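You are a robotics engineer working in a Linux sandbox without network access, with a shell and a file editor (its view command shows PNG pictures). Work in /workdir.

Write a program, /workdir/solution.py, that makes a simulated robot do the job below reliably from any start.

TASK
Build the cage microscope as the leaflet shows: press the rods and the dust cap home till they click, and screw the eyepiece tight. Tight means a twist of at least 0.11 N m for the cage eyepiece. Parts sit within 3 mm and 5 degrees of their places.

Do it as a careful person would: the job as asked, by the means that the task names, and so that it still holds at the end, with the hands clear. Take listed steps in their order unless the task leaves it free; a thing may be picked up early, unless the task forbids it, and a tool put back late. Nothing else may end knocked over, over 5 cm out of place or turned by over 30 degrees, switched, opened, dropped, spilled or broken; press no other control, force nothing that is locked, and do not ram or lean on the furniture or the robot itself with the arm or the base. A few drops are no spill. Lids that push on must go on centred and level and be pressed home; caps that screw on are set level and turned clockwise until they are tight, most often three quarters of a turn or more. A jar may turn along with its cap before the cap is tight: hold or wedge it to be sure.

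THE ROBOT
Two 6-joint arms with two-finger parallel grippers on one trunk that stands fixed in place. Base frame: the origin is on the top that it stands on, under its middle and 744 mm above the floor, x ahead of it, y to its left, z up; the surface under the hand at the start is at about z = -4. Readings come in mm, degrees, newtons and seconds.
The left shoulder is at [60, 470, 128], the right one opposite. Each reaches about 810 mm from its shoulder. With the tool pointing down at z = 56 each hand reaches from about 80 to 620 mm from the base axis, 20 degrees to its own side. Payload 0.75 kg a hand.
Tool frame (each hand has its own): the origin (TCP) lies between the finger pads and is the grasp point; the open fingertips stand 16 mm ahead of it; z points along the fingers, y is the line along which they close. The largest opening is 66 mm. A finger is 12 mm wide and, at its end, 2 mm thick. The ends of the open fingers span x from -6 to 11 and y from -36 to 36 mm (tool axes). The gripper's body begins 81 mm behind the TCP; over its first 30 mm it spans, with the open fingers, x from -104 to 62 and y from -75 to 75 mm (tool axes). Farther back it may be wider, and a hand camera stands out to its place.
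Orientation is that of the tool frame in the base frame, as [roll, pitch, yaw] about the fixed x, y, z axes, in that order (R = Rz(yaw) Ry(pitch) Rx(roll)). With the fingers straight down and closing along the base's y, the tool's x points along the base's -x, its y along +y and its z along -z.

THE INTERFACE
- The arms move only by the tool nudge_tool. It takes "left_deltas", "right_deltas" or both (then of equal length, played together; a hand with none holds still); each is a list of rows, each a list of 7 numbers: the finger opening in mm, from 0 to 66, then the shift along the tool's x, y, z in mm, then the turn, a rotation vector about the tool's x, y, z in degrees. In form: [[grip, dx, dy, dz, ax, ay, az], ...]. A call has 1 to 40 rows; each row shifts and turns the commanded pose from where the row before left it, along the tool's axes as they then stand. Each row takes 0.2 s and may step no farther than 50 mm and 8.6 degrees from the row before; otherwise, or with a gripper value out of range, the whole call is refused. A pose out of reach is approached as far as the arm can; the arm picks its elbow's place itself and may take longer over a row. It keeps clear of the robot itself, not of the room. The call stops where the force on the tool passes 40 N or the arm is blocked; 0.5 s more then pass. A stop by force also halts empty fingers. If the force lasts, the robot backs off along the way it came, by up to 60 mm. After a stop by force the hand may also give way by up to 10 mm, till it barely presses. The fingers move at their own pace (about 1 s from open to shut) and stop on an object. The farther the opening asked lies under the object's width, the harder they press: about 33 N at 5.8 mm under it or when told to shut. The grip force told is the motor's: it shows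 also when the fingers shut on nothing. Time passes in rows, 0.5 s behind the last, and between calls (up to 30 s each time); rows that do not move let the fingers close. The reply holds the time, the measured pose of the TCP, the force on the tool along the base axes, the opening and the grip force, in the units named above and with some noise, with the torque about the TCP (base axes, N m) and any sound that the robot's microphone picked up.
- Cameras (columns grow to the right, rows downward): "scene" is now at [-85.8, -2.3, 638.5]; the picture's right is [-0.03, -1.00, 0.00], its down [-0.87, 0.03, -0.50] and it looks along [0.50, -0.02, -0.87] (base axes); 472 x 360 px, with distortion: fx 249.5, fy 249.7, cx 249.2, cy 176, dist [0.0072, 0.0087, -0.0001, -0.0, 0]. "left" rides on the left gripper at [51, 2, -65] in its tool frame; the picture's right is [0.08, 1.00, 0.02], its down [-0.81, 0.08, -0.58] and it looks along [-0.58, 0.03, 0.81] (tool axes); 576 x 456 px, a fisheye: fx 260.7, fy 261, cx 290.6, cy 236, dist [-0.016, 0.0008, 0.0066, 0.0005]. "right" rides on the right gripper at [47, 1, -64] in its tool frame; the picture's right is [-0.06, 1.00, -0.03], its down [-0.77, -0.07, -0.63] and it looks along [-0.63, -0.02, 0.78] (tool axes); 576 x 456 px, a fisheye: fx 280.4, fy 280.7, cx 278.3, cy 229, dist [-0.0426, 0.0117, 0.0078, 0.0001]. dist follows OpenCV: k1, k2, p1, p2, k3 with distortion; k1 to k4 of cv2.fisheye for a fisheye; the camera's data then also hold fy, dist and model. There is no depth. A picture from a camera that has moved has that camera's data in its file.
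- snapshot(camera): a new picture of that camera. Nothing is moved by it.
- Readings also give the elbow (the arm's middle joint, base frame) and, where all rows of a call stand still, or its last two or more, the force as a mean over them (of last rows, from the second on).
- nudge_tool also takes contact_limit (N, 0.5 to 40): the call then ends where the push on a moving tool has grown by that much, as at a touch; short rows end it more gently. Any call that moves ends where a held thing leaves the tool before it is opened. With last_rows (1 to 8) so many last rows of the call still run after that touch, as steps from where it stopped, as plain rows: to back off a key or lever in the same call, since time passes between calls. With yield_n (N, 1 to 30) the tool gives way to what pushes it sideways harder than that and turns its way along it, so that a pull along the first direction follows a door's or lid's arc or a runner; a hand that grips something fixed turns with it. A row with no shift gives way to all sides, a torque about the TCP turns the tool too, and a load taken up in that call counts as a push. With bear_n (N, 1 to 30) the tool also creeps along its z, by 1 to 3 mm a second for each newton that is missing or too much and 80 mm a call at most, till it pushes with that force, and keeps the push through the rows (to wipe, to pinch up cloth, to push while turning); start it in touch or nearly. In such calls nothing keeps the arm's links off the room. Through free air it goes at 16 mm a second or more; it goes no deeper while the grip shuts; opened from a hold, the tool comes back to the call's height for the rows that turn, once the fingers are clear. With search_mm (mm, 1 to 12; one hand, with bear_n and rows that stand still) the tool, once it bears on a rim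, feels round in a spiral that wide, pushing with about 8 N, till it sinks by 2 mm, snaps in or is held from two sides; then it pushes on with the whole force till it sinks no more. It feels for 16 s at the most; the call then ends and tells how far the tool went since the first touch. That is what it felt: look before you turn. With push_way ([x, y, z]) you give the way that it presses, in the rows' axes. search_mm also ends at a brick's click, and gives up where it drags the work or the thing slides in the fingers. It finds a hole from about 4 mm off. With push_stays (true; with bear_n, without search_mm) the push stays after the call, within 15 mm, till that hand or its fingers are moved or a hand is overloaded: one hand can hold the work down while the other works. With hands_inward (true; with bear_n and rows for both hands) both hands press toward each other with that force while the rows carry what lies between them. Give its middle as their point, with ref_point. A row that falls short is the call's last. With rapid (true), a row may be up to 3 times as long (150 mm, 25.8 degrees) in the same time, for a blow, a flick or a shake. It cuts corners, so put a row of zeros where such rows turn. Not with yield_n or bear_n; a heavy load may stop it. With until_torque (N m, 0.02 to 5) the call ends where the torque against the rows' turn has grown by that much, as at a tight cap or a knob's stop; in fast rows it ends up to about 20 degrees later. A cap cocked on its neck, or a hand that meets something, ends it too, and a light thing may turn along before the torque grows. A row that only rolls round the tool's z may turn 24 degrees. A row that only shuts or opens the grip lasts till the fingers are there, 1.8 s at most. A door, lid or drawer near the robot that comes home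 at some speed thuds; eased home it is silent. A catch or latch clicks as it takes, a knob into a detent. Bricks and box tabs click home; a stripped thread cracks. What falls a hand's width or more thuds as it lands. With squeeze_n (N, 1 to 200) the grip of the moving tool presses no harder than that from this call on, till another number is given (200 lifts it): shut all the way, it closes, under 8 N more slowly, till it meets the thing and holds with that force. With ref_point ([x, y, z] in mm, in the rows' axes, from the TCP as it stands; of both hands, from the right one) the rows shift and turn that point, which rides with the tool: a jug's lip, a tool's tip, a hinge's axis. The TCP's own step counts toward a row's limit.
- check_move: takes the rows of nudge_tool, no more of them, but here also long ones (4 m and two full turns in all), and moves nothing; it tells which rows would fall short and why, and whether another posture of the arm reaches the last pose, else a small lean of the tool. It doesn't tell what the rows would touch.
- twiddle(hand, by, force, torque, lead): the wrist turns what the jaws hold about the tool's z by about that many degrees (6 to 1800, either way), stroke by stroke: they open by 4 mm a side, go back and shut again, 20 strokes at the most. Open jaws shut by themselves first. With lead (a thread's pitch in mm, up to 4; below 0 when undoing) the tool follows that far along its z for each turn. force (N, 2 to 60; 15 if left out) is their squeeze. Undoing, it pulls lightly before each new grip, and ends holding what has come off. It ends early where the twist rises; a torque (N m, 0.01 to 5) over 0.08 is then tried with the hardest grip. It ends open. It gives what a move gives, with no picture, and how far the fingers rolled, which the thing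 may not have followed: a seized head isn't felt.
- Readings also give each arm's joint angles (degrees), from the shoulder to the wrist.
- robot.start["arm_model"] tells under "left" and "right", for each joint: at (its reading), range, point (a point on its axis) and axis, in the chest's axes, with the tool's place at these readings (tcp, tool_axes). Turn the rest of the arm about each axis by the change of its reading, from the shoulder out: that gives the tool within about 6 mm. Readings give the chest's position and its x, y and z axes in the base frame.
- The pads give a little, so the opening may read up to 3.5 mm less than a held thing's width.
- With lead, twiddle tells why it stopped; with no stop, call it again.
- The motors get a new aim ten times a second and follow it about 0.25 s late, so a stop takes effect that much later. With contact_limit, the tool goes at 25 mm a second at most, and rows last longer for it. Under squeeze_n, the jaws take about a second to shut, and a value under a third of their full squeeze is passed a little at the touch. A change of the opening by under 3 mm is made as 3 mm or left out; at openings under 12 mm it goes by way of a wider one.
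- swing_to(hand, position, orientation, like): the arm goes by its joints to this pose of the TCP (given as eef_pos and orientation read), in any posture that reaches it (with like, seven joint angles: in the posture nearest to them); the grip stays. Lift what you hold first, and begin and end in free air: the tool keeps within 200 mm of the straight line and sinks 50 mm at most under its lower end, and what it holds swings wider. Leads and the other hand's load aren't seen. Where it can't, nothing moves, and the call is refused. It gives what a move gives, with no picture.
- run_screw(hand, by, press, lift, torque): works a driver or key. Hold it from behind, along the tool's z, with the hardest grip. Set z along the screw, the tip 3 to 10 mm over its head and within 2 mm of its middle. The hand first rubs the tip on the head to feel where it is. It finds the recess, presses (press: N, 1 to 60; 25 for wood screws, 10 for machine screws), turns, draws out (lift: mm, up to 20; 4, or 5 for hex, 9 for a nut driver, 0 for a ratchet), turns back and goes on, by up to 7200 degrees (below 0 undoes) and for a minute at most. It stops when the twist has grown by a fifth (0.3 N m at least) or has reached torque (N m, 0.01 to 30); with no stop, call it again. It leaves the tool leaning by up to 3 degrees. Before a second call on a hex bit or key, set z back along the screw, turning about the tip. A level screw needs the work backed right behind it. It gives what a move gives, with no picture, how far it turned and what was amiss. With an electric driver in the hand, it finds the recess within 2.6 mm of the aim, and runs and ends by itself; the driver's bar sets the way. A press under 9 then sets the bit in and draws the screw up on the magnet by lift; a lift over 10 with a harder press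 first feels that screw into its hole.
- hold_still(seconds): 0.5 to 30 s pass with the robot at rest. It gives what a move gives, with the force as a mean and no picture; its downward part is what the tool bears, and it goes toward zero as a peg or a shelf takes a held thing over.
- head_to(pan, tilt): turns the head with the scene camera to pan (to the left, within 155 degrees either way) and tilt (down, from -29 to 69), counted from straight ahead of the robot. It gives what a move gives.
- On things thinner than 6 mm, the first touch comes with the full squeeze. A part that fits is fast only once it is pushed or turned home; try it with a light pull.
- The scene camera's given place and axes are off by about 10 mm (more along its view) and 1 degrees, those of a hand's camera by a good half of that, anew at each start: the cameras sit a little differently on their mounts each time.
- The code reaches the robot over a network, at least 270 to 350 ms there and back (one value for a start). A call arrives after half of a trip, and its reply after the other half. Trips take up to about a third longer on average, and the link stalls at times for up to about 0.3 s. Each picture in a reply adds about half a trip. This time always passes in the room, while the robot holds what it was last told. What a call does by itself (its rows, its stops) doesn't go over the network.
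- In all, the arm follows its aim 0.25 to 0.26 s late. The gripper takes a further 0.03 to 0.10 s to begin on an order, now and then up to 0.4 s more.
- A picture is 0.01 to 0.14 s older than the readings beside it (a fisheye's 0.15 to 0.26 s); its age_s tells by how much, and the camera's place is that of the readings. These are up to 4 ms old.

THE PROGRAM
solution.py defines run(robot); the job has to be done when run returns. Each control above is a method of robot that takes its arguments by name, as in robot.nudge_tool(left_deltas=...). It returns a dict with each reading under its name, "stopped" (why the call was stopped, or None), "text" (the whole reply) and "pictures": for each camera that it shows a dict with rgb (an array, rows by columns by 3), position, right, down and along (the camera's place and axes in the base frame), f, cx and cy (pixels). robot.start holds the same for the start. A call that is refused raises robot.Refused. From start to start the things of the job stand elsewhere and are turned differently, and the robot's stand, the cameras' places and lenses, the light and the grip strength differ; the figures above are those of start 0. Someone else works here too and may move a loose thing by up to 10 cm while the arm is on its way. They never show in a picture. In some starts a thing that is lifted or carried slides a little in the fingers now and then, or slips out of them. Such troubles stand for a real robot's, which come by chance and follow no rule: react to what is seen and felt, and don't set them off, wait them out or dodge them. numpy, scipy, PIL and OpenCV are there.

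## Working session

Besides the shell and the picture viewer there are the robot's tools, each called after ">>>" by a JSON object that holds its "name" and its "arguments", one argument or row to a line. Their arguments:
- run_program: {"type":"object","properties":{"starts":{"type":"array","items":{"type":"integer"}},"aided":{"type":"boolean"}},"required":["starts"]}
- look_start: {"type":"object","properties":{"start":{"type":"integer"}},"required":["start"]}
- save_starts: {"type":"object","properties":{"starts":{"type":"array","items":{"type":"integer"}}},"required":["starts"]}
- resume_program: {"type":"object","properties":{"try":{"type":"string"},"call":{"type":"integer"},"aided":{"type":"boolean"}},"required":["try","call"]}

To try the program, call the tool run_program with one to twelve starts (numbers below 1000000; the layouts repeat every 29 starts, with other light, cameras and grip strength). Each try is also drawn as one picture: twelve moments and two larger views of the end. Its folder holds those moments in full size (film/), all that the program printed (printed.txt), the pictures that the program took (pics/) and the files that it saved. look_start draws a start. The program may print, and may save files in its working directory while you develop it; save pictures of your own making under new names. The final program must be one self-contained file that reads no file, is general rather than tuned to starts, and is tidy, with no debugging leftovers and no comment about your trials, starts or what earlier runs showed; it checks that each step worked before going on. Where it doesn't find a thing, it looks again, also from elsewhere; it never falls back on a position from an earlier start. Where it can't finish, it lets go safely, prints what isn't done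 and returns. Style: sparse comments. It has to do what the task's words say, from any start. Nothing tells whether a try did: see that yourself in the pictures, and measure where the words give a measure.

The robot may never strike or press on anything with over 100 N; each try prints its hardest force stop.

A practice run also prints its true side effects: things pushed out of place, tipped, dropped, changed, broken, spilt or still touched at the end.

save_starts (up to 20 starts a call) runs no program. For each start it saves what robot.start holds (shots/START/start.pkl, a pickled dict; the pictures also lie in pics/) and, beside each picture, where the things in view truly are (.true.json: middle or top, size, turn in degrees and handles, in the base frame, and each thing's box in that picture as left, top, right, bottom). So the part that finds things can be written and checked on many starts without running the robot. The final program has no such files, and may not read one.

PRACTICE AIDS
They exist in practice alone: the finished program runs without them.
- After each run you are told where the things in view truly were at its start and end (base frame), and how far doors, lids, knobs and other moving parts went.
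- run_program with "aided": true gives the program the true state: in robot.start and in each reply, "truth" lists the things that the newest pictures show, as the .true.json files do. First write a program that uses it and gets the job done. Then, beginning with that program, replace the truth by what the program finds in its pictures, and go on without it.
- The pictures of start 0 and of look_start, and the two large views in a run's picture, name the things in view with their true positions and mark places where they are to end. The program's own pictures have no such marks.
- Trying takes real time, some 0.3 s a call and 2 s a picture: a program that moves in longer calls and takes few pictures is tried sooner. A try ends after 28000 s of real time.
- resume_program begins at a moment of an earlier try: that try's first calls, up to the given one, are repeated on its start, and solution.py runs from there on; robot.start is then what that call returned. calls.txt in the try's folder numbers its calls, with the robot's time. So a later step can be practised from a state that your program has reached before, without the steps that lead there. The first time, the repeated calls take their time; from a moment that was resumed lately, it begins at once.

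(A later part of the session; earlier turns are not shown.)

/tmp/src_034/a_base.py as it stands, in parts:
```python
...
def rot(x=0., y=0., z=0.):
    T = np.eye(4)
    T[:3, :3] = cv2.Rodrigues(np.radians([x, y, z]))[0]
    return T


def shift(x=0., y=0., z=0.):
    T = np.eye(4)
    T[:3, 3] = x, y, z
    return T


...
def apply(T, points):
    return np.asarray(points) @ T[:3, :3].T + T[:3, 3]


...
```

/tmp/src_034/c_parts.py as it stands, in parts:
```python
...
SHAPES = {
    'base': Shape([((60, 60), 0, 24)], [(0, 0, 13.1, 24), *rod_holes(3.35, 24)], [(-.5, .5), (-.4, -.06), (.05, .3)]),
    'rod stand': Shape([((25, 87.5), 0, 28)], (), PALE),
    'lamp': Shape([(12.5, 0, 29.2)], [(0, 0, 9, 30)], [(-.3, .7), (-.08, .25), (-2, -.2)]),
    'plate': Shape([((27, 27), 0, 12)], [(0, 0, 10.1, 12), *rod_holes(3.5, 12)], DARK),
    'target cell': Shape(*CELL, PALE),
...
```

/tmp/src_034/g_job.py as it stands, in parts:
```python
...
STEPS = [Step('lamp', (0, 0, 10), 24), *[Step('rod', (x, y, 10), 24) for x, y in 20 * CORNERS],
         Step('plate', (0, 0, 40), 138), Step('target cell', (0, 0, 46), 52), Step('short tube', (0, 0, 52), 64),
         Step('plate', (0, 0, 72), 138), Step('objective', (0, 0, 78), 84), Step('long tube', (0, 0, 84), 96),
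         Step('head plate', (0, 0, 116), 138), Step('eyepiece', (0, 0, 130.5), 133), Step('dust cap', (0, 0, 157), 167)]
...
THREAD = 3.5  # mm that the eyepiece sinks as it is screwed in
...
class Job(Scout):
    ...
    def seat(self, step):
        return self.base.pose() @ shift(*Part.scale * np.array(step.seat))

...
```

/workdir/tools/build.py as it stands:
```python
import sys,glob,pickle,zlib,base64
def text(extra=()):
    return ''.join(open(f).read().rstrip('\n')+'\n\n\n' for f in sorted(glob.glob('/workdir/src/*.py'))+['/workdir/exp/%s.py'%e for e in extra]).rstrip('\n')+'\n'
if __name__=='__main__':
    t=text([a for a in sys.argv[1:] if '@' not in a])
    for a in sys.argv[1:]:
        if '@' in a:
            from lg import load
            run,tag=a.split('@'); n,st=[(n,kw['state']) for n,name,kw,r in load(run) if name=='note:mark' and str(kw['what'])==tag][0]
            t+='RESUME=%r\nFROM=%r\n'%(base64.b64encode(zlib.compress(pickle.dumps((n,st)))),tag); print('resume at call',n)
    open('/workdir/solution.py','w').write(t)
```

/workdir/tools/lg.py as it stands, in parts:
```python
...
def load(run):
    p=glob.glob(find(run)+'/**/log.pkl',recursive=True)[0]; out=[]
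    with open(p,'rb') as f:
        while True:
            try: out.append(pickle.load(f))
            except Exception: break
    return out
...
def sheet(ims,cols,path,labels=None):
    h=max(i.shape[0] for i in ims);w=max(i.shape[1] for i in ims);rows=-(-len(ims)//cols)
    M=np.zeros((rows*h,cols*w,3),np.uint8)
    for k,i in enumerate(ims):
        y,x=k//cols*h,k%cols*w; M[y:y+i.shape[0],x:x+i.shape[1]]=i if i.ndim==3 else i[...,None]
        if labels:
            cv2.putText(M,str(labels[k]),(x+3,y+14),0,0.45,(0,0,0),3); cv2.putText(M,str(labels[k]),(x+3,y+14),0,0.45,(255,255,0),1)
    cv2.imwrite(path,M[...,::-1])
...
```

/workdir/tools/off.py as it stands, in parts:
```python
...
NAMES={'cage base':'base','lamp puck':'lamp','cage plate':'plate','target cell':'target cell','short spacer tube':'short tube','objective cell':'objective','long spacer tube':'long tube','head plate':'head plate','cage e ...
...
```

>>> {"name": "run_program", "arguments": {
  "starts": [1015,1016,1017,1018,1019,1020,1021,1022,1023,1024,1025,1026]
}}

```text
start 1015: the program ran to its end; ended at 2367 s after 1083 calls; force stops 0; side effects: none; picture: runs/034_start1015/film.png
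truly, at the start (base frame, mm): cage base middle [292.0, -13.0, 9.0], turned 78.0 degrees; lamp puck middle [513.0, -328.0, 12.0], turned 165.0 degrees; cage plate middle [130.0, -213.0, 3.0], turned 85.0 degrees; target cell middle [173.0, -55.0, 6.0], turned 25.0 degrees; short spacer tube middle [480.0, 37.0, 7.0], turned -81.0 degrees; cage plate middle [209.0, -318.0, 3.0], turned 131.0 degrees; objective cell middle [404.0, 14.0, 6.0], turned -140.0 degrees; long spacer tube middle [324.0, -186.0, 13.0], turned -116.0 degrees; head plate middle [206.0, -151.0, 5.0], turned 122.0 degrees; cage rod middle [205.0, 215.0, 67.0], turned -163.0 degrees; cage rod middle [239.0, 184.0, 67.0], turned 69.0 degrees; cage rod middle [274.0, 153.0, 67.0], turned 59.0 degrees; cage rod middle [309.0, 122.0, 67.0], turned 88.0 degrees; cage eyepiece middle [534.0, 163.0, 12.0], turned -51.0 degrees; dust cap middle [428.0, -236.0, 4.0], turned 103.0 degrees; rod stand middle [257.0, 168.0, 11.0], turned -132.0 degrees
truly, at the end (base frame, mm): cage base middle [292.0, -13.0, 9.0], turned 78.0 degrees; lamp puck middle [293.0, -14.0, 22.0], turned -176.0 degrees; cage plate middle [292.0, -13.0, 44.0], turned -101.0 degrees; short spacer tube middle [293.0, -13.0, 61.0], turned -152.0 degrees; cage plate middle [292.0, -13.0, 77.0], turned -11.0 degrees; long spacer tube middle [292.0, -12.0, 100.0], turned 140.0 degrees; head plate middle [292.0, -13.0, 125.0], turned 168.0 degrees; cage rod middle [317.0, 3.0, 73.0], turned -69.0 degrees; cage rod middle [308.0, -37.0, 73.0], turned 148.0 degrees; cage rod middle [268.0, -29.0, 73.0], turned 153.0 degrees; cage rod middle [276.0, 12.0, 73.0], turned -171.0 degrees; cage eyepiece middle [292.0, -13.0, 149.0], turned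 25.0 degrees; dust cap middle [292.0, -13.0, 167.0], turned -104.0 degrees; expander lens middle [334.0, 463.0, 42.0], turned -82.0 degrees; steering mirror middle [278.0, 455.0, 42.0], turned -82.0 degrees; cube platform middle [393.0, 471.0, 30.0], turned -82.0 degrees
The microscope is built.

start 1016: the program ran to its end; ended at 1661 s after 808 calls; force stops 0; side effects: none; picture: runs/034_start1016/film.png
truly, at the start (base frame, mm): cage base middle [300.0, -51.0, 8.0], turned -166.0 degrees; lamp puck middle [204.0, 189.0, 11.0], turned -50.0 degrees; cage plate middle [150.0, -135.0, 2.0], turned -63.0 degrees; target cell middle [107.0, 189.0, 5.0], turned -2.0 degrees; short spacer tube middle [252.0, -159.0, 6.0], turned 120.0 degrees; cage plate middle [21.0, -167.0, 2.0], turned -17.0 degrees; objective cell middle [270.0, 280.0, 5.0], turned 55.0 degrees; long spacer tube middle [375.0, -288.0, 12.0], turned -87.0 degrees; head plate middle [399.0, -228.0, 4.0], turned -114.0 degrees; cage rod middle [101.0, 112.0, 65.0], turned -104.0 degrees; cage rod middle [146.0, 116.0, 65.0], turned -65.0 degrees; cage rod middle [192.0, 116.0, 65.0], turned -90.0 degrees; cage rod middle [236.0, 119.0, 65.0], turned -87.0 degrees; cage eyepiece middle [92.0, -200.0, 11.0], turned -72.0 degrees; dust cap middle [201.0, -254.0, 3.0], turned 2.0 degrees; cage parts tray middle [517.0, -453.0, 14.0], turned -127.0 degrees
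truly, at the end (base frame, mm): cage base middle [300.0, -51.0, 8.0], turned -166.0 degrees; lamp puck middle [300.0, -51.0, 21.0], turned -50.0 degrees; cage plate middle [301.0, -50.0, 42.0], turned -75.0 degrees; short spacer tube middle [301.0, -51.0, 59.0], turned -46.0 degrees; cage plate middle [301.0, -51.0, 75.0], turned -75.0 degrees; long spacer tube middle [300.0, -51.0, 98.0], turned -58.0 degrees; head plate middle [300.0, -50.0, 123.0], turned -76.0 degrees; cage rod middle [325.0, -65.0, 71.0], turned 1.0 degrees; cage rod middle [286.0, -75.0, 71.0], turned 46.0 degrees; cage rod middle [276.0, -36.0, 71.0], turned 8.0 degrees; cage rod middle [315.0, -26.0, 71.0], turned 15.0 degrees; cage eyepiece middle [300.0, -50.0, 146.0], turned -83.0 degrees; dust cap middle [300.0, -50.0, 163.0], turned -134.0 degrees; steering mirror middle [324.0, 448.0, 40.0], turned -103.0 degrees; expander lens middle [378.0, 435.0, 40.0], turned -103.0 degrees; phase plate holder middle [266.0, 461.0, 28.0], turned -103.0 degrees
The microscope is built.

start 1017: the program ran to its end; ended at 1725 s after 821 calls; force stops 0; side effects: none; picture: runs/034_start1017/film.png
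truly, at the start (base frame, mm): cage base middle [280.0, 17.0, 7.0], turned 178.0 degrees; lamp puck middle [287.0, -266.0, 10.0], turned 168.0 degrees; cage plate middle [408.0, -70.0, 1.0], turned -89.0 degrees; target cell middle [382.0, 240.0, 4.0], turned -116.0 degrees; short spacer tube middle [374.0, -131.0, 5.0], turned 148.0 degrees; cage plate middle [483.0, 119.0, 1.0], turned 46.0 degrees; objective cell middle [458.0, 335.0, 4.0], turned 54.0 degrees; long spacer tube middle [218.0, -223.0, 11.0], turned 34.0 degrees; head plate middle [363.0, -249.0, 4.0], turned 35.0 degrees; cage rod middle [233.0, 185.0, 65.0], turned -53.0 degrees; cage rod middle [279.0, 175.0, 65.0], turned -99.0 degrees; cage rod middle [324.0, 166.0, 65.0], turned -101.0 degrees; cage rod middle [369.0, 156.0, 65.0], turned -144.0 degrees; cage eyepiece middle [314.0, 323.0, 10.0], turned 76.0 degrees; dust cap middle [302.0, 237.0, 2.0], turned 87.0 degrees; cage parts tray middle [547.0, -447.0, 11.0], turned -114.0 degrees
truly, at the end (base frame, mm): cage base middle [280.0, 17.0, 7.0], turned 178.0 degrees; lamp puck middle [279.0, 17.0, 21.0], turned -14.0 degrees; cage plate middle [280.0, 17.0, 75.0], turned -2.0 degrees; short spacer tube middle [279.0, 19.0, 59.0], turned 147.0 degrees; cage plate middle [280.0, 18.0, 42.0], turned -2.0 degrees; long spacer tube middle [279.0, 16.0, 98.0], turned -59.0 degrees; head plate middle [280.0, 17.0, 123.0], turned -3.0 degrees; cage rod middle [301.0, 37.0, 71.0], turned -179.0 degrees; cage rod middle [300.0, -4.0, 71.0], turned -14.0 degrees; cage rod middle [258.0, -3.0, 71.0], turned -14.0 degrees; cage rod middle [260.0, 39.0, 71.0], turned -68.0 degrees; cage eyepiece middle [280.0, 17.0, 146.0], turned -167.0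 degrees; dust cap middle [280.0, 17.0, 164.0], turned -35.0 degrees; steering mirror middle [368.0, 497.0, 44.0], turned -74.0 degrees; phase plate holder middle [304.0, 479.0, 30.0], turned -74.0 degrees; expander lens middle [426.0, 514.0, 44.0], turned -74.0 degrees
The microscope is built.

start 1018: the program ran to its end; ended at 1445 s after 683 calls; force stops 0; side effects: none; picture: runs/034_start1018/film.png
truly, at the start (base frame, mm): cage base middle [269.0, -130.0, 9.0], turned 89.0 degrees; lamp puck middle [173.0, -29.0, 12.0], turned -124.0 degrees; cage plate middle [374.0, -23.0, 3.0], turned -94.0 degrees; target cell middle [437.0, 172.0, 6.0], turned -100.0 degrees; short spacer tube middle [357.0, -232.0, 7.0], turned 175.0 degrees; cage plate middle [194.0, -258.0, 3.0], turned -100.0 degrees; objective cell middle [127.0, -183.0, 6.0], turned -92.0 degrees; long spacer tube middle [462.0, -119.0, 13.0], turned 57.0 degrees; head plate middle [224.0, -349.0, 6.0], turned 12.0 degrees; cage rod middle [266.0, 128.0, 67.0], turned -107.0 degrees; cage rod middle [306.0, 105.0, 68.0], turned -122.0 degrees; cage rod middle [347.0, 79.0, 68.0], turned -96.0 degrees; cage rod middle [385.0, 55.0, 68.0], turned -122.0 degrees; cage eyepiece middle [402.0, -140.0, 12.0], turned -163.0 degrees; dust cap middle [180.0, 106.0, 4.0], turned -174.0 degrees; rod stand middle [326.0, 90.0, 11.0], turned -122.0 degrees
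truly, at the end (base frame, mm): cage base middle [269.0, -130.0, 9.0], turned 89.0 degrees; lamp puck middle [269.0, -131.0, 23.0], turned -20.0 degrees; cage plate middle [269.0, -130.0, 78.0], turned 89.0 degrees; short spacer tube middle [268.0, -129.0, 61.0], turned -141.0 degrees; cage plate middle [269.0, -130.0, 45.0], turned -91.0 degrees; objective cell middle [269.0, -130.0, 87.0], turned 41.0 degrees; long spacer tube middle [269.0, -130.0, 101.0], turned -123.0 degrees; head plate middle [269.0, -130.0, 126.0], turned 89.0 degrees; cage rod middle [248.0, -151.0, 74.0], turned -23.0 degrees; cage rod middle [290.0, -151.0, 74.0], turned -61.0 degrees; cage rod middle [249.0, -109.0, 74.0], turned -165.0 degrees; cage rod middle [290.0, -110.0, 74.0], turned -62.0 degrees; cage eyepiece middle [269.0, -130.0, 150.0], turned 142.0 degrees; dust cap middle [269.0, -130.0, 167.0], turned 155.0 degrees; steering mirror middle [283.0, 398.0, 43.0], turned -92.0 degrees; expander lens middle [340.0, 396.0, 43.0], turned -92.0 degrees
The microscope is built.

start 1019: the program ran to its end; ended at 1734 s after 820 calls; force stops 0; side effects: none; picture: runs/034_start1019/film.png
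truly, at the start (base frame, mm): cage base middle [207.0, -40.0, 5.0], turned 50.0 degrees; lamp puck middle [103.0, -260.0, 8.0], turned 94.0 degrees; cage plate middle [392.0, -23.0, -1.0], turned -102.0 degrees; target cell middle [461.0, 15.0, 2.0], turned 153.0 degrees; short spacer tube middle [182.0, -143.0, 3.0], turned 33.0 degrees; cage plate middle [351.0, -280.0, -1.0], turned 116.0 degrees; objective cell middle [187.0, 328.0, 2.0], turned -108.0 degrees; long spacer tube middle [436.0, 85.0, 9.0], turned -90.0 degrees; head plate middle [459.0, 230.0, 1.0], turned 69.0 degrees; cage rod middle [233.0, 130.0, 62.0], turned -70.0 degrees; cage rod middle [275.0, 123.0, 62.0], turned -132.0 degrees; cage rod middle [324.0, 121.0, 62.0], turned -82.0 degrees; cage rod middle [370.0, 118.0, 62.0], turned -94.0 degrees; cage eyepiece middle [358.0, -85.0, 8.0], turned -26.0 degrees; dust cap middle [194.0, -336.0, 0.0], turned 152.0 degrees; phase plate middle [376.0, 321.0, 19.0], turned -63.0 degrees
truly, at the end (base frame, mm): cage base middle [207.0, -40.0, 5.0], turned 50.0 degrees; lamp puck middle [207.0, -41.0, 18.0], turned 41.0 degrees; cage plate middle [207.0, -40.0, 72.0], turned -40.0 degrees; cage plate middle [207.0, -40.0, 39.0], turned -40.0 degrees; long spacer tube middle [208.0, -40.0, 95.0], turned 36.0 degrees; head plate middle [207.0, -40.0, 120.0], turned 49.0 degrees; cage rod middle [236.0, -38.0, 68.0], turned -156.0 degrees; cage rod middle [209.0, -69.0, 68.0], turned -177.0 degrees; cage rod middle [205.0, -11.0, 68.0], turned 129.0 degrees; cage rod middle [178.0, -42.0, 68.0], turned -130.0 degrees; cage eyepiece middle [207.0, -40.0, 143.0], turned 159.0 degrees; dust cap middle [207.0, -40.0, 160.0], turned 96.0 degrees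; expander lens middle [334.0, 466.0, 40.0], turned -98.0 degrees; steering mirror middle [276.0, 474.0, 40.0], turned -98.0 degrees; cube platform middle [395.0, 458.0, 28.0], turned -98.0 degrees; phase plate holder middle [212.0, 483.0, 27.0], turned -98.0 degrees
The microscope is built.

start 1020: the program ran to its end; ended at 1555 s after 746 calls; force stops 0; side effects: none; picture: runs/034_start1020/film.png
truly, at the start (base frame, mm): cage base middle [433.0, -151.0, 7.0], turned -173.0 degrees; lamp puck middle [188.0, 52.0, 10.0], turned -177.0 degrees; cage plate middle [328.0, -235.0, 1.0], turned 165.0 degrees; target cell middle [274.0, -128.0, 4.0], turned 25.0 degrees; short spacer tube middle [368.0, -332.0, 5.0], turned -146.0 degrees; cage plate middle [450.0, 147.0, 1.0], turned -128.0 degrees; objective cell middle [272.0, 118.0, 4.0], turned 28.0 degrees; long spacer tube middle [354.0, -487.0, 11.0], turned -104.0 degrees; head plate middle [458.0, -365.0, 4.0], turned -75.0 degrees; cage rod middle [280.0, 22.0, 61.0], turned 85.0 degrees; cage rod middle [324.0, 17.0, 61.0], turned 143.0 degrees; cage rod middle [367.0, 15.0, 61.0], turned 150.0 degrees; cage rod middle [410.0, 12.0, 61.0], turned -108.0 degrees; cage eyepiece middle [567.0, -428.0, 10.0], turned -143.0 degrees; dust cap middle [170.0, -287.0, 2.0], turned 97.0 degrees; rod stand middle [346.0, 16.0, 9.0], turned -93.0 degrees
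truly, at the end (base frame, mm): cage base middle [433.0, -151.0, 7.0], turned -173.0 degrees; cage plate middle [433.0, -150.0, 39.0], turned -83.0 degrees; short spacer tube middle [434.0, -151.0, 55.0], turned -109.0 degrees; cage plate middle [433.0, -151.0, 70.0], turned -83.0 degrees; long spacer tube middle [432.0, -151.0, 91.0], turned -36.0 degrees; head plate middle [433.0, -151.0, 115.0], turned 6.0 degrees; cage rod middle [449.0, -130.0, 66.0], turned 75.0 degrees; cage rod middle [411.0, -134.0, 66.0], turned 121.0 degrees; cage rod middle [416.0, -172.0, 66.0], turned -180.0 degrees; cage rod middle [454.0, -168.0, 66.0], turned -84.0 degrees; cage eyepiece middle [433.0, -151.0, 136.0], turned -1.0 degrees; dust cap middle [433.0, -151.0, 153.0], turned -62.0 degrees; steering mirror middle [312.0, 390.0, 40.0], turned -86.0 degrees; expander lens middle [367.0, 394.0, 40.0], turned -86.0 degrees; cube platform middle [424.0, 398.0, 28.0], turned -86.0 degrees; phase plate holder middle [252.0, 385.0, 27.0], turned -86.0 degrees
The microscope is built.

start 1021: the program ran to its end; ended at 1995 s after 994 calls; force stops 0; side effects: none; picture: runs/034_start1021/film.png
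truly, at the start (base frame, mm): cage base middle [213.0, -118.0, 6.0], turned -74.0 degrees; lamp puck middle [279.0, -277.0, 9.0], turned 124.0 degrees; cage plate middle [500.0, -250.0, 1.0], turned 50.0 degrees; target cell middle [182.0, -2.0, 3.0], turned -87.0 degrees; short spacer tube middle [474.0, -184.0, 4.0], turned -85.0 degrees; cage plate middle [186.0, 150.0, 1.0], turned -121.0 degrees; objective cell middle [388.0, 134.0, 3.0], turned 10.0 degrees; long spacer tube middle [308.0, -36.0, 10.0], turned 43.0 degrees; head plate middle [379.0, -164.0, 3.0], turned -156.0 degrees; cage rod middle [275.0, 52.0, 59.0], turned -150.0 degrees; cage rod middle [319.0, 41.0, 59.0], turned -104.0 degrees; cage rod middle [357.0, 36.0, 58.0], turned -49.0 degrees; cage rod middle [400.0, 23.0, 59.0], turned -104.0 degrees; cage eyepiece middle [368.0, 329.0, 9.0], turned -112.0 degrees; dust cap middle [476.0, -38.0, 2.0], turned -8.0 degrees; rod stand middle [339.0, 38.0, 8.0], turned -104.0 degrees
truly, at the end (base frame, mm): cage base middle [213.0, -118.0, 6.0], turned -74.0 degrees; lamp puck middle [212.0, -119.0, 18.0], turned 140.0 degrees; cage plate middle [212.0, -118.0, 38.0], turned -73.0 degrees; short spacer tube middle [211.0, -118.0, 53.0], turned -14.0 degrees; cage plate middle [212.0, -118.0, 68.0], turned 107.0 degrees; long spacer tube middle [212.0, -119.0, 88.0], turned 60.0 degrees; head plate middle [213.0, -118.0, 111.0], turned 106.0 degrees; cage rod middle [226.0, -95.0, 64.0], turned 70.0 degrees; cage rod middle [190.0, -105.0, 64.0], turned -128.0 degrees; cage rod middle [200.0, -141.0, 64.0], turned 67.0 degrees; cage rod middle [236.0, -131.0, 64.0], turned 7.0 degrees; cage eyepiece middle [213.0, -118.0, 132.0], turned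 94.0 degrees; dust cap middle [213.0, -118.0, 148.0], turned 112.0 degrees; steering mirror middle [304.0, 521.0, 46.0], turned -91.0 degrees; expander lens middle [367.0, 520.0, 46.0], turned -91.0 degrees; cube platform middle [433.0, 519.0, 33.0], turned -91.0 degrees
The microscope is built.

start 1022: the program ran to its end; ended at 1591 s after 751 calls; force stops 0; side effects: none; picture: runs/034_start1022/film.png
truly, at the start (base frame, mm): cage base middle [297.0, 19.0, 9.0], turned -81.0 degrees; lamp puck middle [145.0, 124.0, 12.0], turned -89.0 degrees; cage plate middle [387.0, -113.0, 3.0], turned -84.0 degrees; target cell middle [328.0, 250.0, 6.0], turned -18.0 degrees; short spacer tube middle [492.0, -125.0, 7.0], turned 172.0 degrees; cage plate middle [445.0, -8.0, 3.0], turned 51.0 degrees; objective cell middle [483.0, -219.0, 6.0], turned 95.0 degrees; long spacer tube middle [392.0, -188.0, 13.0], turned 145.0 degrees; head plate middle [528.0, 231.0, 6.0], turned -145.0 degrees; cage rod middle [243.0, 180.0, 62.0], turned -110.0 degrees; cage rod middle [285.0, 163.0, 62.0], turned -161.0 degrees; cage rod middle [322.0, 148.0, 62.0], turned -131.0 degrees; cage rod middle [364.0, 137.0, 62.0], turned -110.0 degrees; cage eyepiece middle [265.0, -162.0, 12.0], turned 13.0 degrees; dust cap middle [330.0, 292.0, 4.0], turned 39.0 degrees; phase plate middle [391.0, 378.0, 27.0], turned -62.0 degrees
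truly, at the end (base frame, mm): cage base middle [298.0, 19.0, 9.0], turned -81.0 degrees; lamp puck middle [298.0, 19.0, 21.0], turned 85.0 degrees; cage plate middle [298.0, 19.0, 41.0], turned 9.0 degrees; short spacer tube middle [297.0, 20.0, 57.0], turned -28.0 degrees; cage plate middle [298.0, 19.0, 72.0], turned 9.0 degrees; long spacer tube middle [297.0, 19.0, 93.0], turned -25.0 degrees; head plate middle [298.0, 19.0, 116.0], turned 99.0 degrees; cage rod middle [319.0, 3.0, 68.0], turned -6.0 degrees; cage rod middle [282.0, -3.0, 68.0], turned 144.0 degrees; cage rod middle [276.0, 35.0, 68.0], turned 86.0 degrees; cage rod middle [313.0, 41.0, 68.0], turned 78.0 degrees; cage eyepiece middle [298.0, 19.0, 137.0], turned 46.0 degrees; dust cap middle [298.0, 19.0, 154.0], turned -118.0 degrees; steering mirror middle [336.0, 511.0, 50.0], turned -97.0 degrees; expander lens middle [399.0, 503.0, 49.0], turned -97.0 degrees; phase plate holder middle [266.0, 519.0, 35.0], turned -97.0 degrees
The microscope is built.

start 1023: the program ran to its end; ended at 1642 s after 788 calls; force stops 0; side effects: none; picture: runs/034_start1023/film.png
truly, at the start (base frame, mm): cage base middle [428.0, -213.0, 4.0], turned -75.0 degrees; lamp puck middle [484.0, 82.0, 7.0], turned -98.0 degrees; cage plate middle [166.0, -270.0, -2.0], turned 176.0 degrees; target cell middle [133.0, -104.0, 1.0], turned -120.0 degrees; short spacer tube middle [250.0, 183.0, 2.0], turned -145.0 degrees; cage plate middle [267.0, -416.0, -2.0], turned 86.0 degrees; objective cell middle [137.0, 6.0, 1.0], turned -120.0 degrees; long spacer tube middle [391.0, -542.0, 8.0], turned -153.0 degrees; head plate middle [360.0, -339.0, 0.0], turned 112.0 degrees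; cage rod middle [259.0, 9.0, 60.0], turned 114.0 degrees; cage rod middle [301.0, -7.0, 60.0], turned 36.0 degrees; cage rod middle [344.0, -22.0, 60.0], turned 45.0 degrees; cage rod middle [386.0, -37.0, 60.0], turned 42.0 degrees; cage eyepiece middle [251.0, -523.0, 7.0], turned 64.0 degrees; dust cap middle [448.0, -458.0, -1.0], turned 67.0 degrees; rod stand middle [323.0, -14.0, 6.0], turned -110.0 degrees
truly, at the end (base frame, mm): cage base middle [428.0, -213.0, 4.0], turned -75.0 degrees; lamp puck middle [429.0, -213.0, 17.0], turned 172.0 degrees; cage plate middle [428.0, -213.0, 38.0], turned -74.0 degrees; target cell middle [428.0, -214.0, 47.0], turned 29.0 degrees; short spacer tube middle [428.0, -214.0, 54.0], turned 79.0 degrees; cage plate middle [428.0, -213.0, 70.0], turned 106.0 degrees; objective cell middle [429.0, -214.0, 79.0], turned 56.0 degrees; long spacer tube middle [429.0, -214.0, 92.0], turned -92.0 degrees; head plate middle [428.0, -213.0, 116.0], turned -165.0 degrees; cage rod middle [442.0, -189.0, 66.0], turned -67.0 degrees; cage rod middle [404.0, -199.0, 66.0], turned 53.0 degrees; cage rod middle [414.0, -238.0, 66.0], turned 156.0 degrees; cage rod middle [453.0, -228.0, 66.0], turned 35.0 degrees; cage eyepiece middle [428.0, -213.0, 139.0], turned 131.0 degrees; dust cap middle [428.0, -213.0, 156.0], turned 126.0 degrees; steering mirror middle [354.0, 337.0, 41.0], turned -103.0 degrees
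The microscope is built.

start 1024: the program ran to its end; ended at 1531 s after 714 calls; force stops 0; side effects: none; picture: runs/034_start1024/film.png
truly, at the start (base frame, mm): cage base middle [298.0, 41.0, 8.0], turned 6.0 degrees; lamp puck middle [327.0, -51.0, 11.0], turned 105.0 degrees; cage plate middle [265.0, -153.0, 2.0], turned 32.0 degrees; target cell middle [373.0, 236.0, 5.0], turned -1.0 degrees; short spacer tube middle [414.0, 81.0, 6.0], turned 76.0 degrees; cage plate middle [160.0, -32.0, 2.0], turned -150.0 degrees; objective cell middle [311.0, 296.0, 5.0], turned 167.0 degrees; long spacer tube middle [129.0, -157.0, 12.0], turned 162.0 degrees; head plate middle [369.0, -157.0, 5.0], turned 76.0 degrees; cage rod middle [268.0, 151.0, 67.0], turned -177.0 degrees; cage rod middle [316.0, 163.0, 67.0], turned -121.0 degrees; cage rod middle [360.0, 172.0, 67.0], turned -159.0 degrees; cage rod middle [407.0, 184.0, 67.0], turned 162.0 degrees; cage eyepiece middle [394.0, 321.0, 11.0], turned 75.0 degrees; dust cap middle [102.0, -277.0, 3.0], turned -79.0 degrees; cage parts tray middle [592.0, -354.0, 13.0], turned -104.0 degrees
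truly, at the end (base frame, mm): cage base middle [298.0, 41.0, 8.0], turned 6.0 degrees; lamp puck middle [299.0, 42.0, 22.0], turned -57.0 degrees; cage plate middle [299.0, 41.0, 44.0], turned 96.0 degrees; short spacer tube middle [298.0, 41.0, 60.0], turned 112.0 degrees; cage plate middle [298.0, 41.0, 77.0], turned 96.0 degrees; long spacer tube middle [297.0, 41.0, 100.0], turned 123.0 degrees; head plate middle [298.0, 41.0, 125.0], turned -174.0 degrees; cage rod middle [321.0, 22.0, 73.0], turned -120.0 degrees; cage rod middle [280.0, 18.0, 73.0], turned 147.0 degrees; cage rod middle [275.0, 60.0, 73.0], turned -161.0 degrees; cage rod middle [317.0, 64.0, 73.0], turned 141.0 degrees; cage eyepiece middle [298.0, 41.0, 149.0], turned -173.0 degrees; dust cap middle [298.0, 41.0, 167.0], turned 62.0 degrees; steering mirror middle [269.0, 519.0, 45.0], turned -78.0 degrees; expander lens middle [328.0, 531.0, 45.0], turned -78.0 degrees; cube platform middle [390.0, 544.0, 32.0], turned -78.0 degrees
The microscope is built.

start 1025: the program ran to its end; ended at 1610 s after 785 calls; force stops 0; side effects: none; picture: runs/034_start1025/film.png
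truly, at the start (base frame, mm): cage base middle [337.0, -67.0, 7.0], turned -48.0 degrees; lamp puck middle [406.0, -249.0, 11.0], turned 178.0 degrees; cage plate middle [183.0, -308.0, 1.0], turned 161.0 degrees; target cell middle [213.0, 253.0, 4.0], turned 112.0 degrees; short spacer tube middle [298.0, -405.0, 5.0], turned -78.0 degrees; cage plate middle [31.0, -265.0, 1.0], turned -82.0 degrees; objective cell middle [313.0, -214.0, 4.0], turned -40.0 degrees; long spacer tube middle [450.0, 191.0, 12.0], turned -11.0 degrees; head plate middle [145.0, 2.0, 4.0], turned -7.0 degrees; cage rod middle [304.0, 86.0, 65.0], turned -49.0 degrees; cage rod middle [347.0, 70.0, 65.0], turned 129.0 degrees; cage rod middle [391.0, 54.0, 65.0], turned 89.0 degrees; cage rod middle [434.0, 37.0, 65.0], turned -56.0 degrees; cage eyepiece middle [188.0, -97.0, 11.0], turned -9.0 degrees; dust cap middle [139.0, -239.0, 2.0], turned -150.0 degrees; rod stand middle [369.0, 62.0, 10.0], turned -111.0 degrees
truly, at the end (base frame, mm): cage base middle [336.0, -67.0, 7.0], turned -49.0 degrees; cage plate middle [337.0, -67.0, 42.0], turned -48.0 degrees; short spacer tube middle [335.0, -66.0, 59.0], turned 9.0 degrees; cage plate middle [336.0, -67.0, 75.0], turned -138.0 degrees; long spacer tube middle [336.0, -67.0, 98.0], turned -136.0 degrees; head plate middle [337.0, -67.0, 123.0], turned -139.0 degrees; cage rod middle [338.0, -38.0, 71.0], turned -114.0 degrees; cage rod middle [307.0, -65.0, 71.0], turned 87.0 degrees; cage rod middle [335.0, -96.0, 71.0], turned 154.0 degrees; cage rod middle [365.0, -69.0, 71.0], turned -103.0 degrees; cage eyepiece middle [337.0, -67.0, 146.0], turned 103.0 degrees; dust cap middle [337.0, -67.0, 164.0], turned -65.0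 degrees; steering mirror middle [306.0, 435.0, 46.0], turned -99.0 degrees; expander lens middle [368.0, 426.0, 46.0], turned -99.0 degrees; phase plate holder middle [237.0, 446.0, 32.0], turned -99.0 degrees; cube platform middle [434.0, 416.0, 33.0], turned -99.0 degrees
The microscope is built.

start 1026: the program ran to its end; ended at 1703 s after 754 calls; force stops 0; side effects: none; picture: runs/034_start1026/film.png
truly, at the start (base frame, mm): cage base middle [253.0, -26.0, 12.0], turned -64.0 degrees; lamp puck middle [351.0, -210.0, 15.0], turned 103.0 degrees; cage plate middle [375.0, -112.0, 5.0], turned -17.0 degrees; target cell middle [443.0, 287.0, 9.0], turned 137.0 degrees; short spacer tube middle [405.0, 192.0, 10.0], turned 101.0 degrees; cage plate middle [273.0, -274.0, 5.0], turned -116.0 degrees; objective cell middle [245.0, 243.0, 9.0], turned 176.0 degrees; long spacer tube middle [420.0, 35.0, 16.0], turned 118.0 degrees; head plate middle [463.0, -56.0, 8.0], turned -75.0 degrees; cage rod middle [195.0, 168.0, 72.0], turned -77.0 degrees; cage rod middle [236.0, 148.0, 72.0], turned -140.0 degrees; cage rod middle [284.0, 135.0, 72.0], turned -70.0 degrees; cage rod middle [331.0, 113.0, 72.0], turned -110.0 degrees; cage eyepiece middle [348.0, -307.0, 15.0], turned -43.0 degrees; dust cap middle [108.0, -123.0, 7.0], turned 22.0 degrees; cage parts tray middle [531.0, -412.0, 18.0], turned -102.0 degrees
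truly, at the end (base frame, mm): cage base middle [253.0, -26.0, 12.0], turned -64.0 degrees; lamp puck middle [253.0, -25.0, 26.0], turned 8.0 degrees; cage plate middle [253.0, -26.0, 82.0], turned -64.0 degrees; short spacer tube middle [253.0, -26.0, 65.0], turned 126.0 degrees; cage plate middle [253.0, -26.0, 48.0], turned 26.0 degrees; long spacer tube middle [253.0, -26.0, 106.0], turned 114.0 degrees; head plate middle [253.0, -26.0, 132.0], turned 26.0 degrees; cage rod middle [282.0, -36.0, 78.0], turned 151.0 degrees; cage rod middle [243.0, -55.0, 78.0], turned -34.0 degrees; cage rod middle [263.0, 3.0, 78.0], turned 12.0 degrees; cage rod middle [224.0, -16.0, 78.0], turned 95.0 degrees; cage eyepiece middle [253.0, -26.0, 156.0], turned 13.0 degrees; dust cap middle [253.0, -26.0, 174.0], turned 136.0 degrees; steering mirror middle [343.0, 524.0, 50.0], turned -94.0 degrees; expander lens middle [405.0, 520.0, 50.0], turned -94.0 degrees; phase plate holder middle [275.0, 529.0, 35.0], turned -94.0 degrees
The microscope is built.
```

```bash
cd /workdir; ls runs/034_start1015 runs/034_start1015/film; ls runs/034_start1015/pics | wc -l; ls runs/034_start1015/pics | tail -4; head -5 runs/034_start1015/calls.txt | cut -c1-250; cat runs/034_start10*/calls.txt | sed -E 's/[-0-9.]+//g' | cut -c1-150 | sort | uniq -c | sort -rn | head -20
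```

```text
runs/034_start1015:
calls.txt
film
film.png
pics
printed.txt
solution.py

runs/034_start1015/film:
00_0s.png
01_55s.png
02_118s.png
03_213s.png
04_356s.png
05_546s.png
06_836s.png
07_1087s.png
08_1339s.png
09_1568s.png
10_1930s.png
11_2367s.png
234
988_right.json
988_right.png
995_left.json
995_left.png
1 1.9 s swing_to
2 4.1 s swing_to
3 5.4 s nudge_tool
4 6.6 s swing_to
5 7.0 s snapshot
   6714   s nudge_tool
   1935   s swing_to
   1098   s snapshot
```

```bash
cd /workdir/tools; cat > j6.py <<'E'
# last true place of every part against its seat, from aided logs
from off import *
import glob
for run in sorted(sum((glob.glob(f'/workdir/runs/{r}*') for r in sys.argv[1:]),[])):
    L=load(run); s=[kw['state']['scale'] for n,nm,kw,r in L if nm=='note:mark'][0]; last={}; B=None
    seats=[np.array([*st.seat[:2],st.seat[2]+SHAPES[st.name].height/2-THREAD*(st.name=='eyepiece')])*s for st in STEPS]
    for n,nm,kw,r in L:
        for t in r.get('truth',[]):
            if t['name']=='cage base': B=shift(*t['centre'])@rot(z=t['yaw'])@shift(z=-12*s)
        for t in r.get('truth',[]) if B is not None else []:
            for i,st in enumerate(STEPS):
                d=apply(inv(B),t['centre'])-seats[i]
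                if NAMES.get(t['name'])==st.name and norm(d)<12: last[i]=(norm(d),min(t['tilt'],180-t['tilt']),n)
    w=max(last,key=lambda i:last[i][0]); snaps_=sum('snap' in r.get('heard','') for n,nm,kw,r in L)
    print(run[-11:],'parts',len(last),'worst',STEPS[w].name,round(last[w][0],1),'tilt',max(v[1] for v in last.values()),'cells',round(last[6][0],1),round(last[9][0],1),'snaps',snaps_,set(r.get('heard','') for n,nm,kw,r in L))
E
python3 j6.py 030 033; grep "done dust" ../runs/030_start58/dev.txt; python3 - <<'E'
from lg import *
R=sorted(glob.glob('/workdir/runs/034_*')); ims=[cv2.imread(glob.glob(r+'/film/11_*')[0])[...,::-1] for r in R]; print(ims[0].shape)
sheet([cv2.resize(i,(480,int(480*i.shape[0]/i.shape[1])),interpolation=cv2.INTER_AREA) for i in ims],3,'/workdir/v/a.png',[r[-4:] for r in R])
E
```

```text
030_start58 parts 14 worst long tube 2.0 tilt 0 cells 0.4 1.1 snaps 5 {'', 'snap'}
030_start61 parts 14 worst eyepiece 1.6 tilt 0 cells 0.5 1.1 snaps 5 {'', 'snap'}
030_start69 parts 14 worst long tube 1.2 tilt 0 cells 0.4 1.1 snaps 5 {'', 'snap'}
030_start71 parts 14 worst long tube 2.1 tilt 0 cells 1.1 1.2 snaps 5 {'', 'snap'}
030_start73 parts 14 worst short tube 2.3 tilt 0 cells 1.7 0.0 snaps 5 {'', 'snap'}
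030_start75 parts 14 worst lamp 1.1 tilt 0 cells 0.2 1.1 snaps 5 {'', 'snap'}
030_start77 parts 14 worst objective 1.2 tilt 0 cells 0.0 1.2 snaps 5 {'', 'snap'}
030_start80 parts 14 worst objective 1.4 tilt 0 cells 1.0 1.4 snaps 5 {'', 'snap'}
030_start81 parts 14 worst long tube 1.6 tilt 0 cells 0.1 1.5 snaps 5 {'', 'snap'}
030_start82 parts 14 worst long tube 1.5 tilt 0 cells 1.2 1.0 snaps 5 {'', 'snap'}
030_start83 parts 14 worst short tube 2.2 tilt 0 cells 1.0 1.1 snaps 5 {'', 'snap'}
030_start85 parts 14 worst plate 1.6 tilt 0 cells 0.1 0.0 snaps 5 {'', 'snap'}
033_start41 parts 14 worst target cell 1.4 tilt 0 cells 1.4 1.0 snaps 5 {'', 'snap'}
033_start70 parts 14 worst short tube 1.5 tilt 0 cells 1.0 1.0 snaps 5 {'', 'snap'}
033_start72 parts 14 worst short tube 2.3 tilt 0 cells 1.6 0.7 snaps 5 {'', 'snap'}
033_start76 parts 14 worst long tube 1.7 tilt 0 cells 0.1 1.1 snaps 5 {'', 'snap'}
033_start78 parts 14 worst eyepiece 1.3 tilt 0 cells 0.1 0.3 snaps 5 {'', 'snap'}
033_start84 parts 14 worst objective 1.5 tilt 0 cells 0.2 1.5 snaps 5 {'', 'snap'}
033_start86 parts 14 worst eyepiece 1.5 tilt 0 cells 1.0 1.2 snaps 5 {'', 'snap'}
033_start94 parts 14 worst dust cap 1.8 tilt 0 cells 1.1 1.0 snaps 5 {'', 'snap'}
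[805] done dust cap [ -0.74  -0.4  158.33] True ([292.0, -13.0, 167.0], 91.0, 0) ([292.0, -13.0, 9.0], 78.0, 0)
(400, 640, 3)
```

View /workdir/v/a.png

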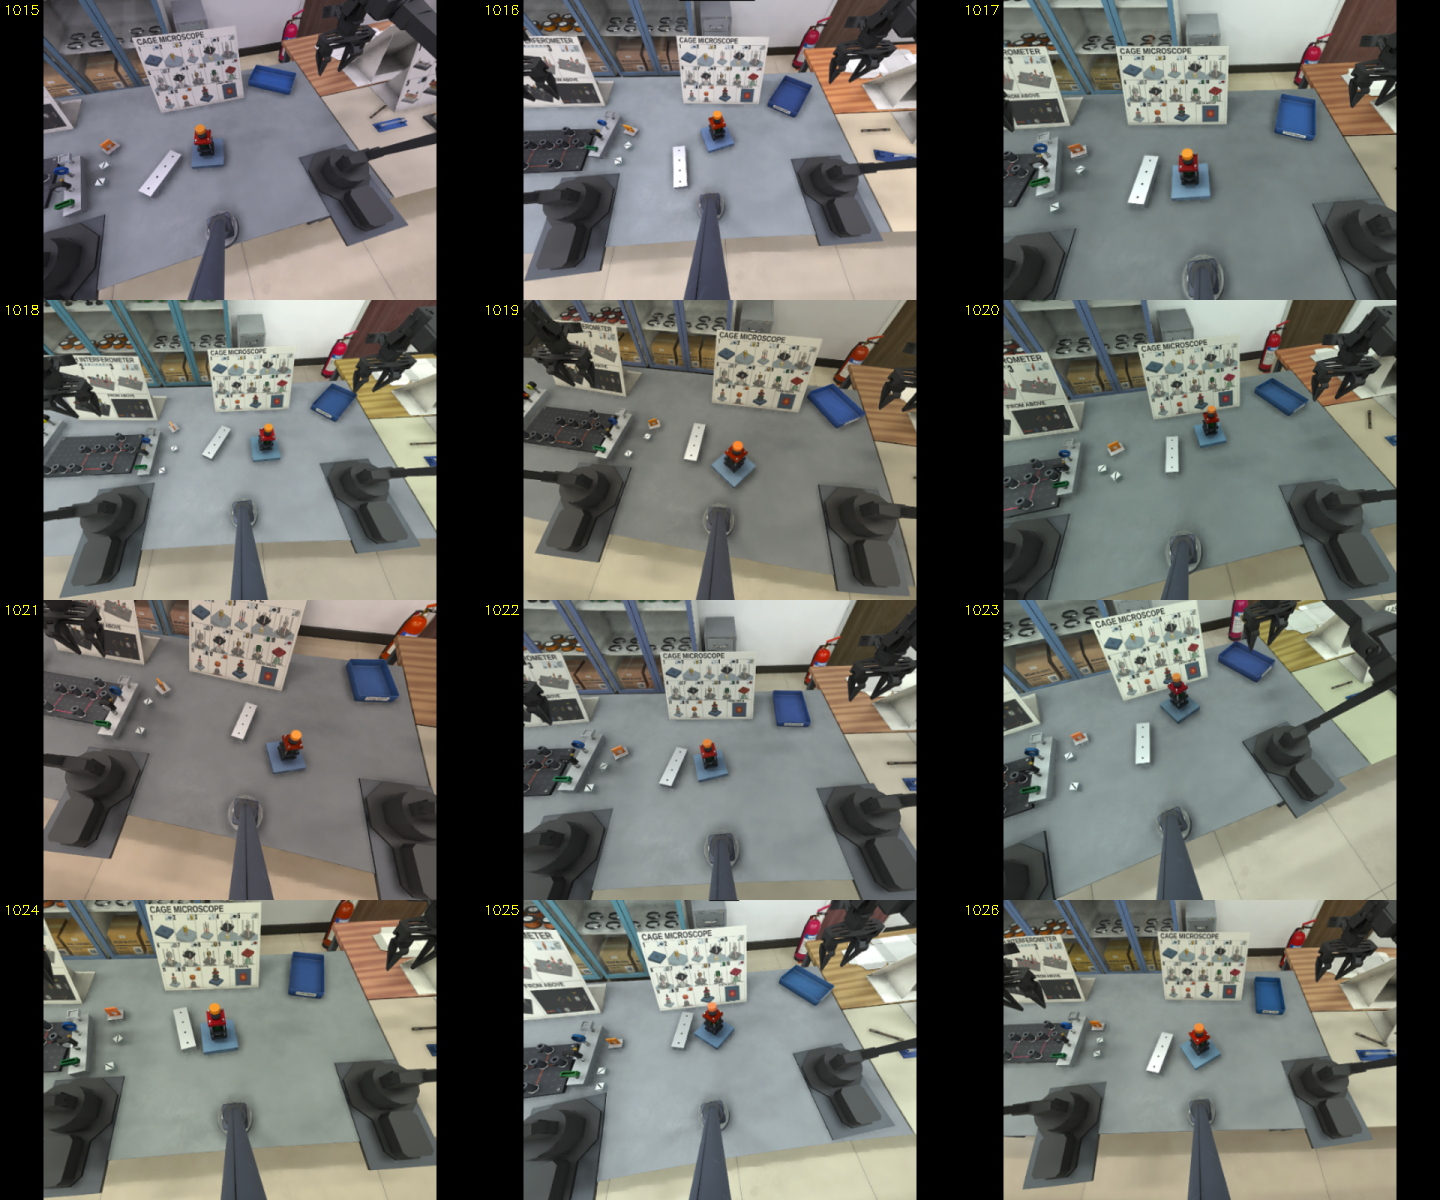

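```bash
cd /workdir/tools; cat > j7.py <<'E'
from lg import *
import sys
r='/workdir/runs/'+sys.argv[1]; F=sorted(glob.glob(r+'/pics/*.png'),key=lambda f:int(os.path.basename(f).split('_')[0]))
F=[f for f in F if int(sys.argv[2])<=int(os.path.basename(f).split('_')[0])<=int(sys.argv[3])]; w=int(sys.argv[4]); print(len(F))
sheet([cv2.resize(cv2.imread(f)[:330,80:500,::-1],(w,int(w*330/420)),interpolation=cv2.INTER_AREA) for f in F],1600//w,'/workdir/v/a.png',[os.path.basename(f)[:-4].replace('_left','l').replace('_right','r') for f in F])
E
python3 j7.py 034_start1015 70 2000 160
```

```text
100
```

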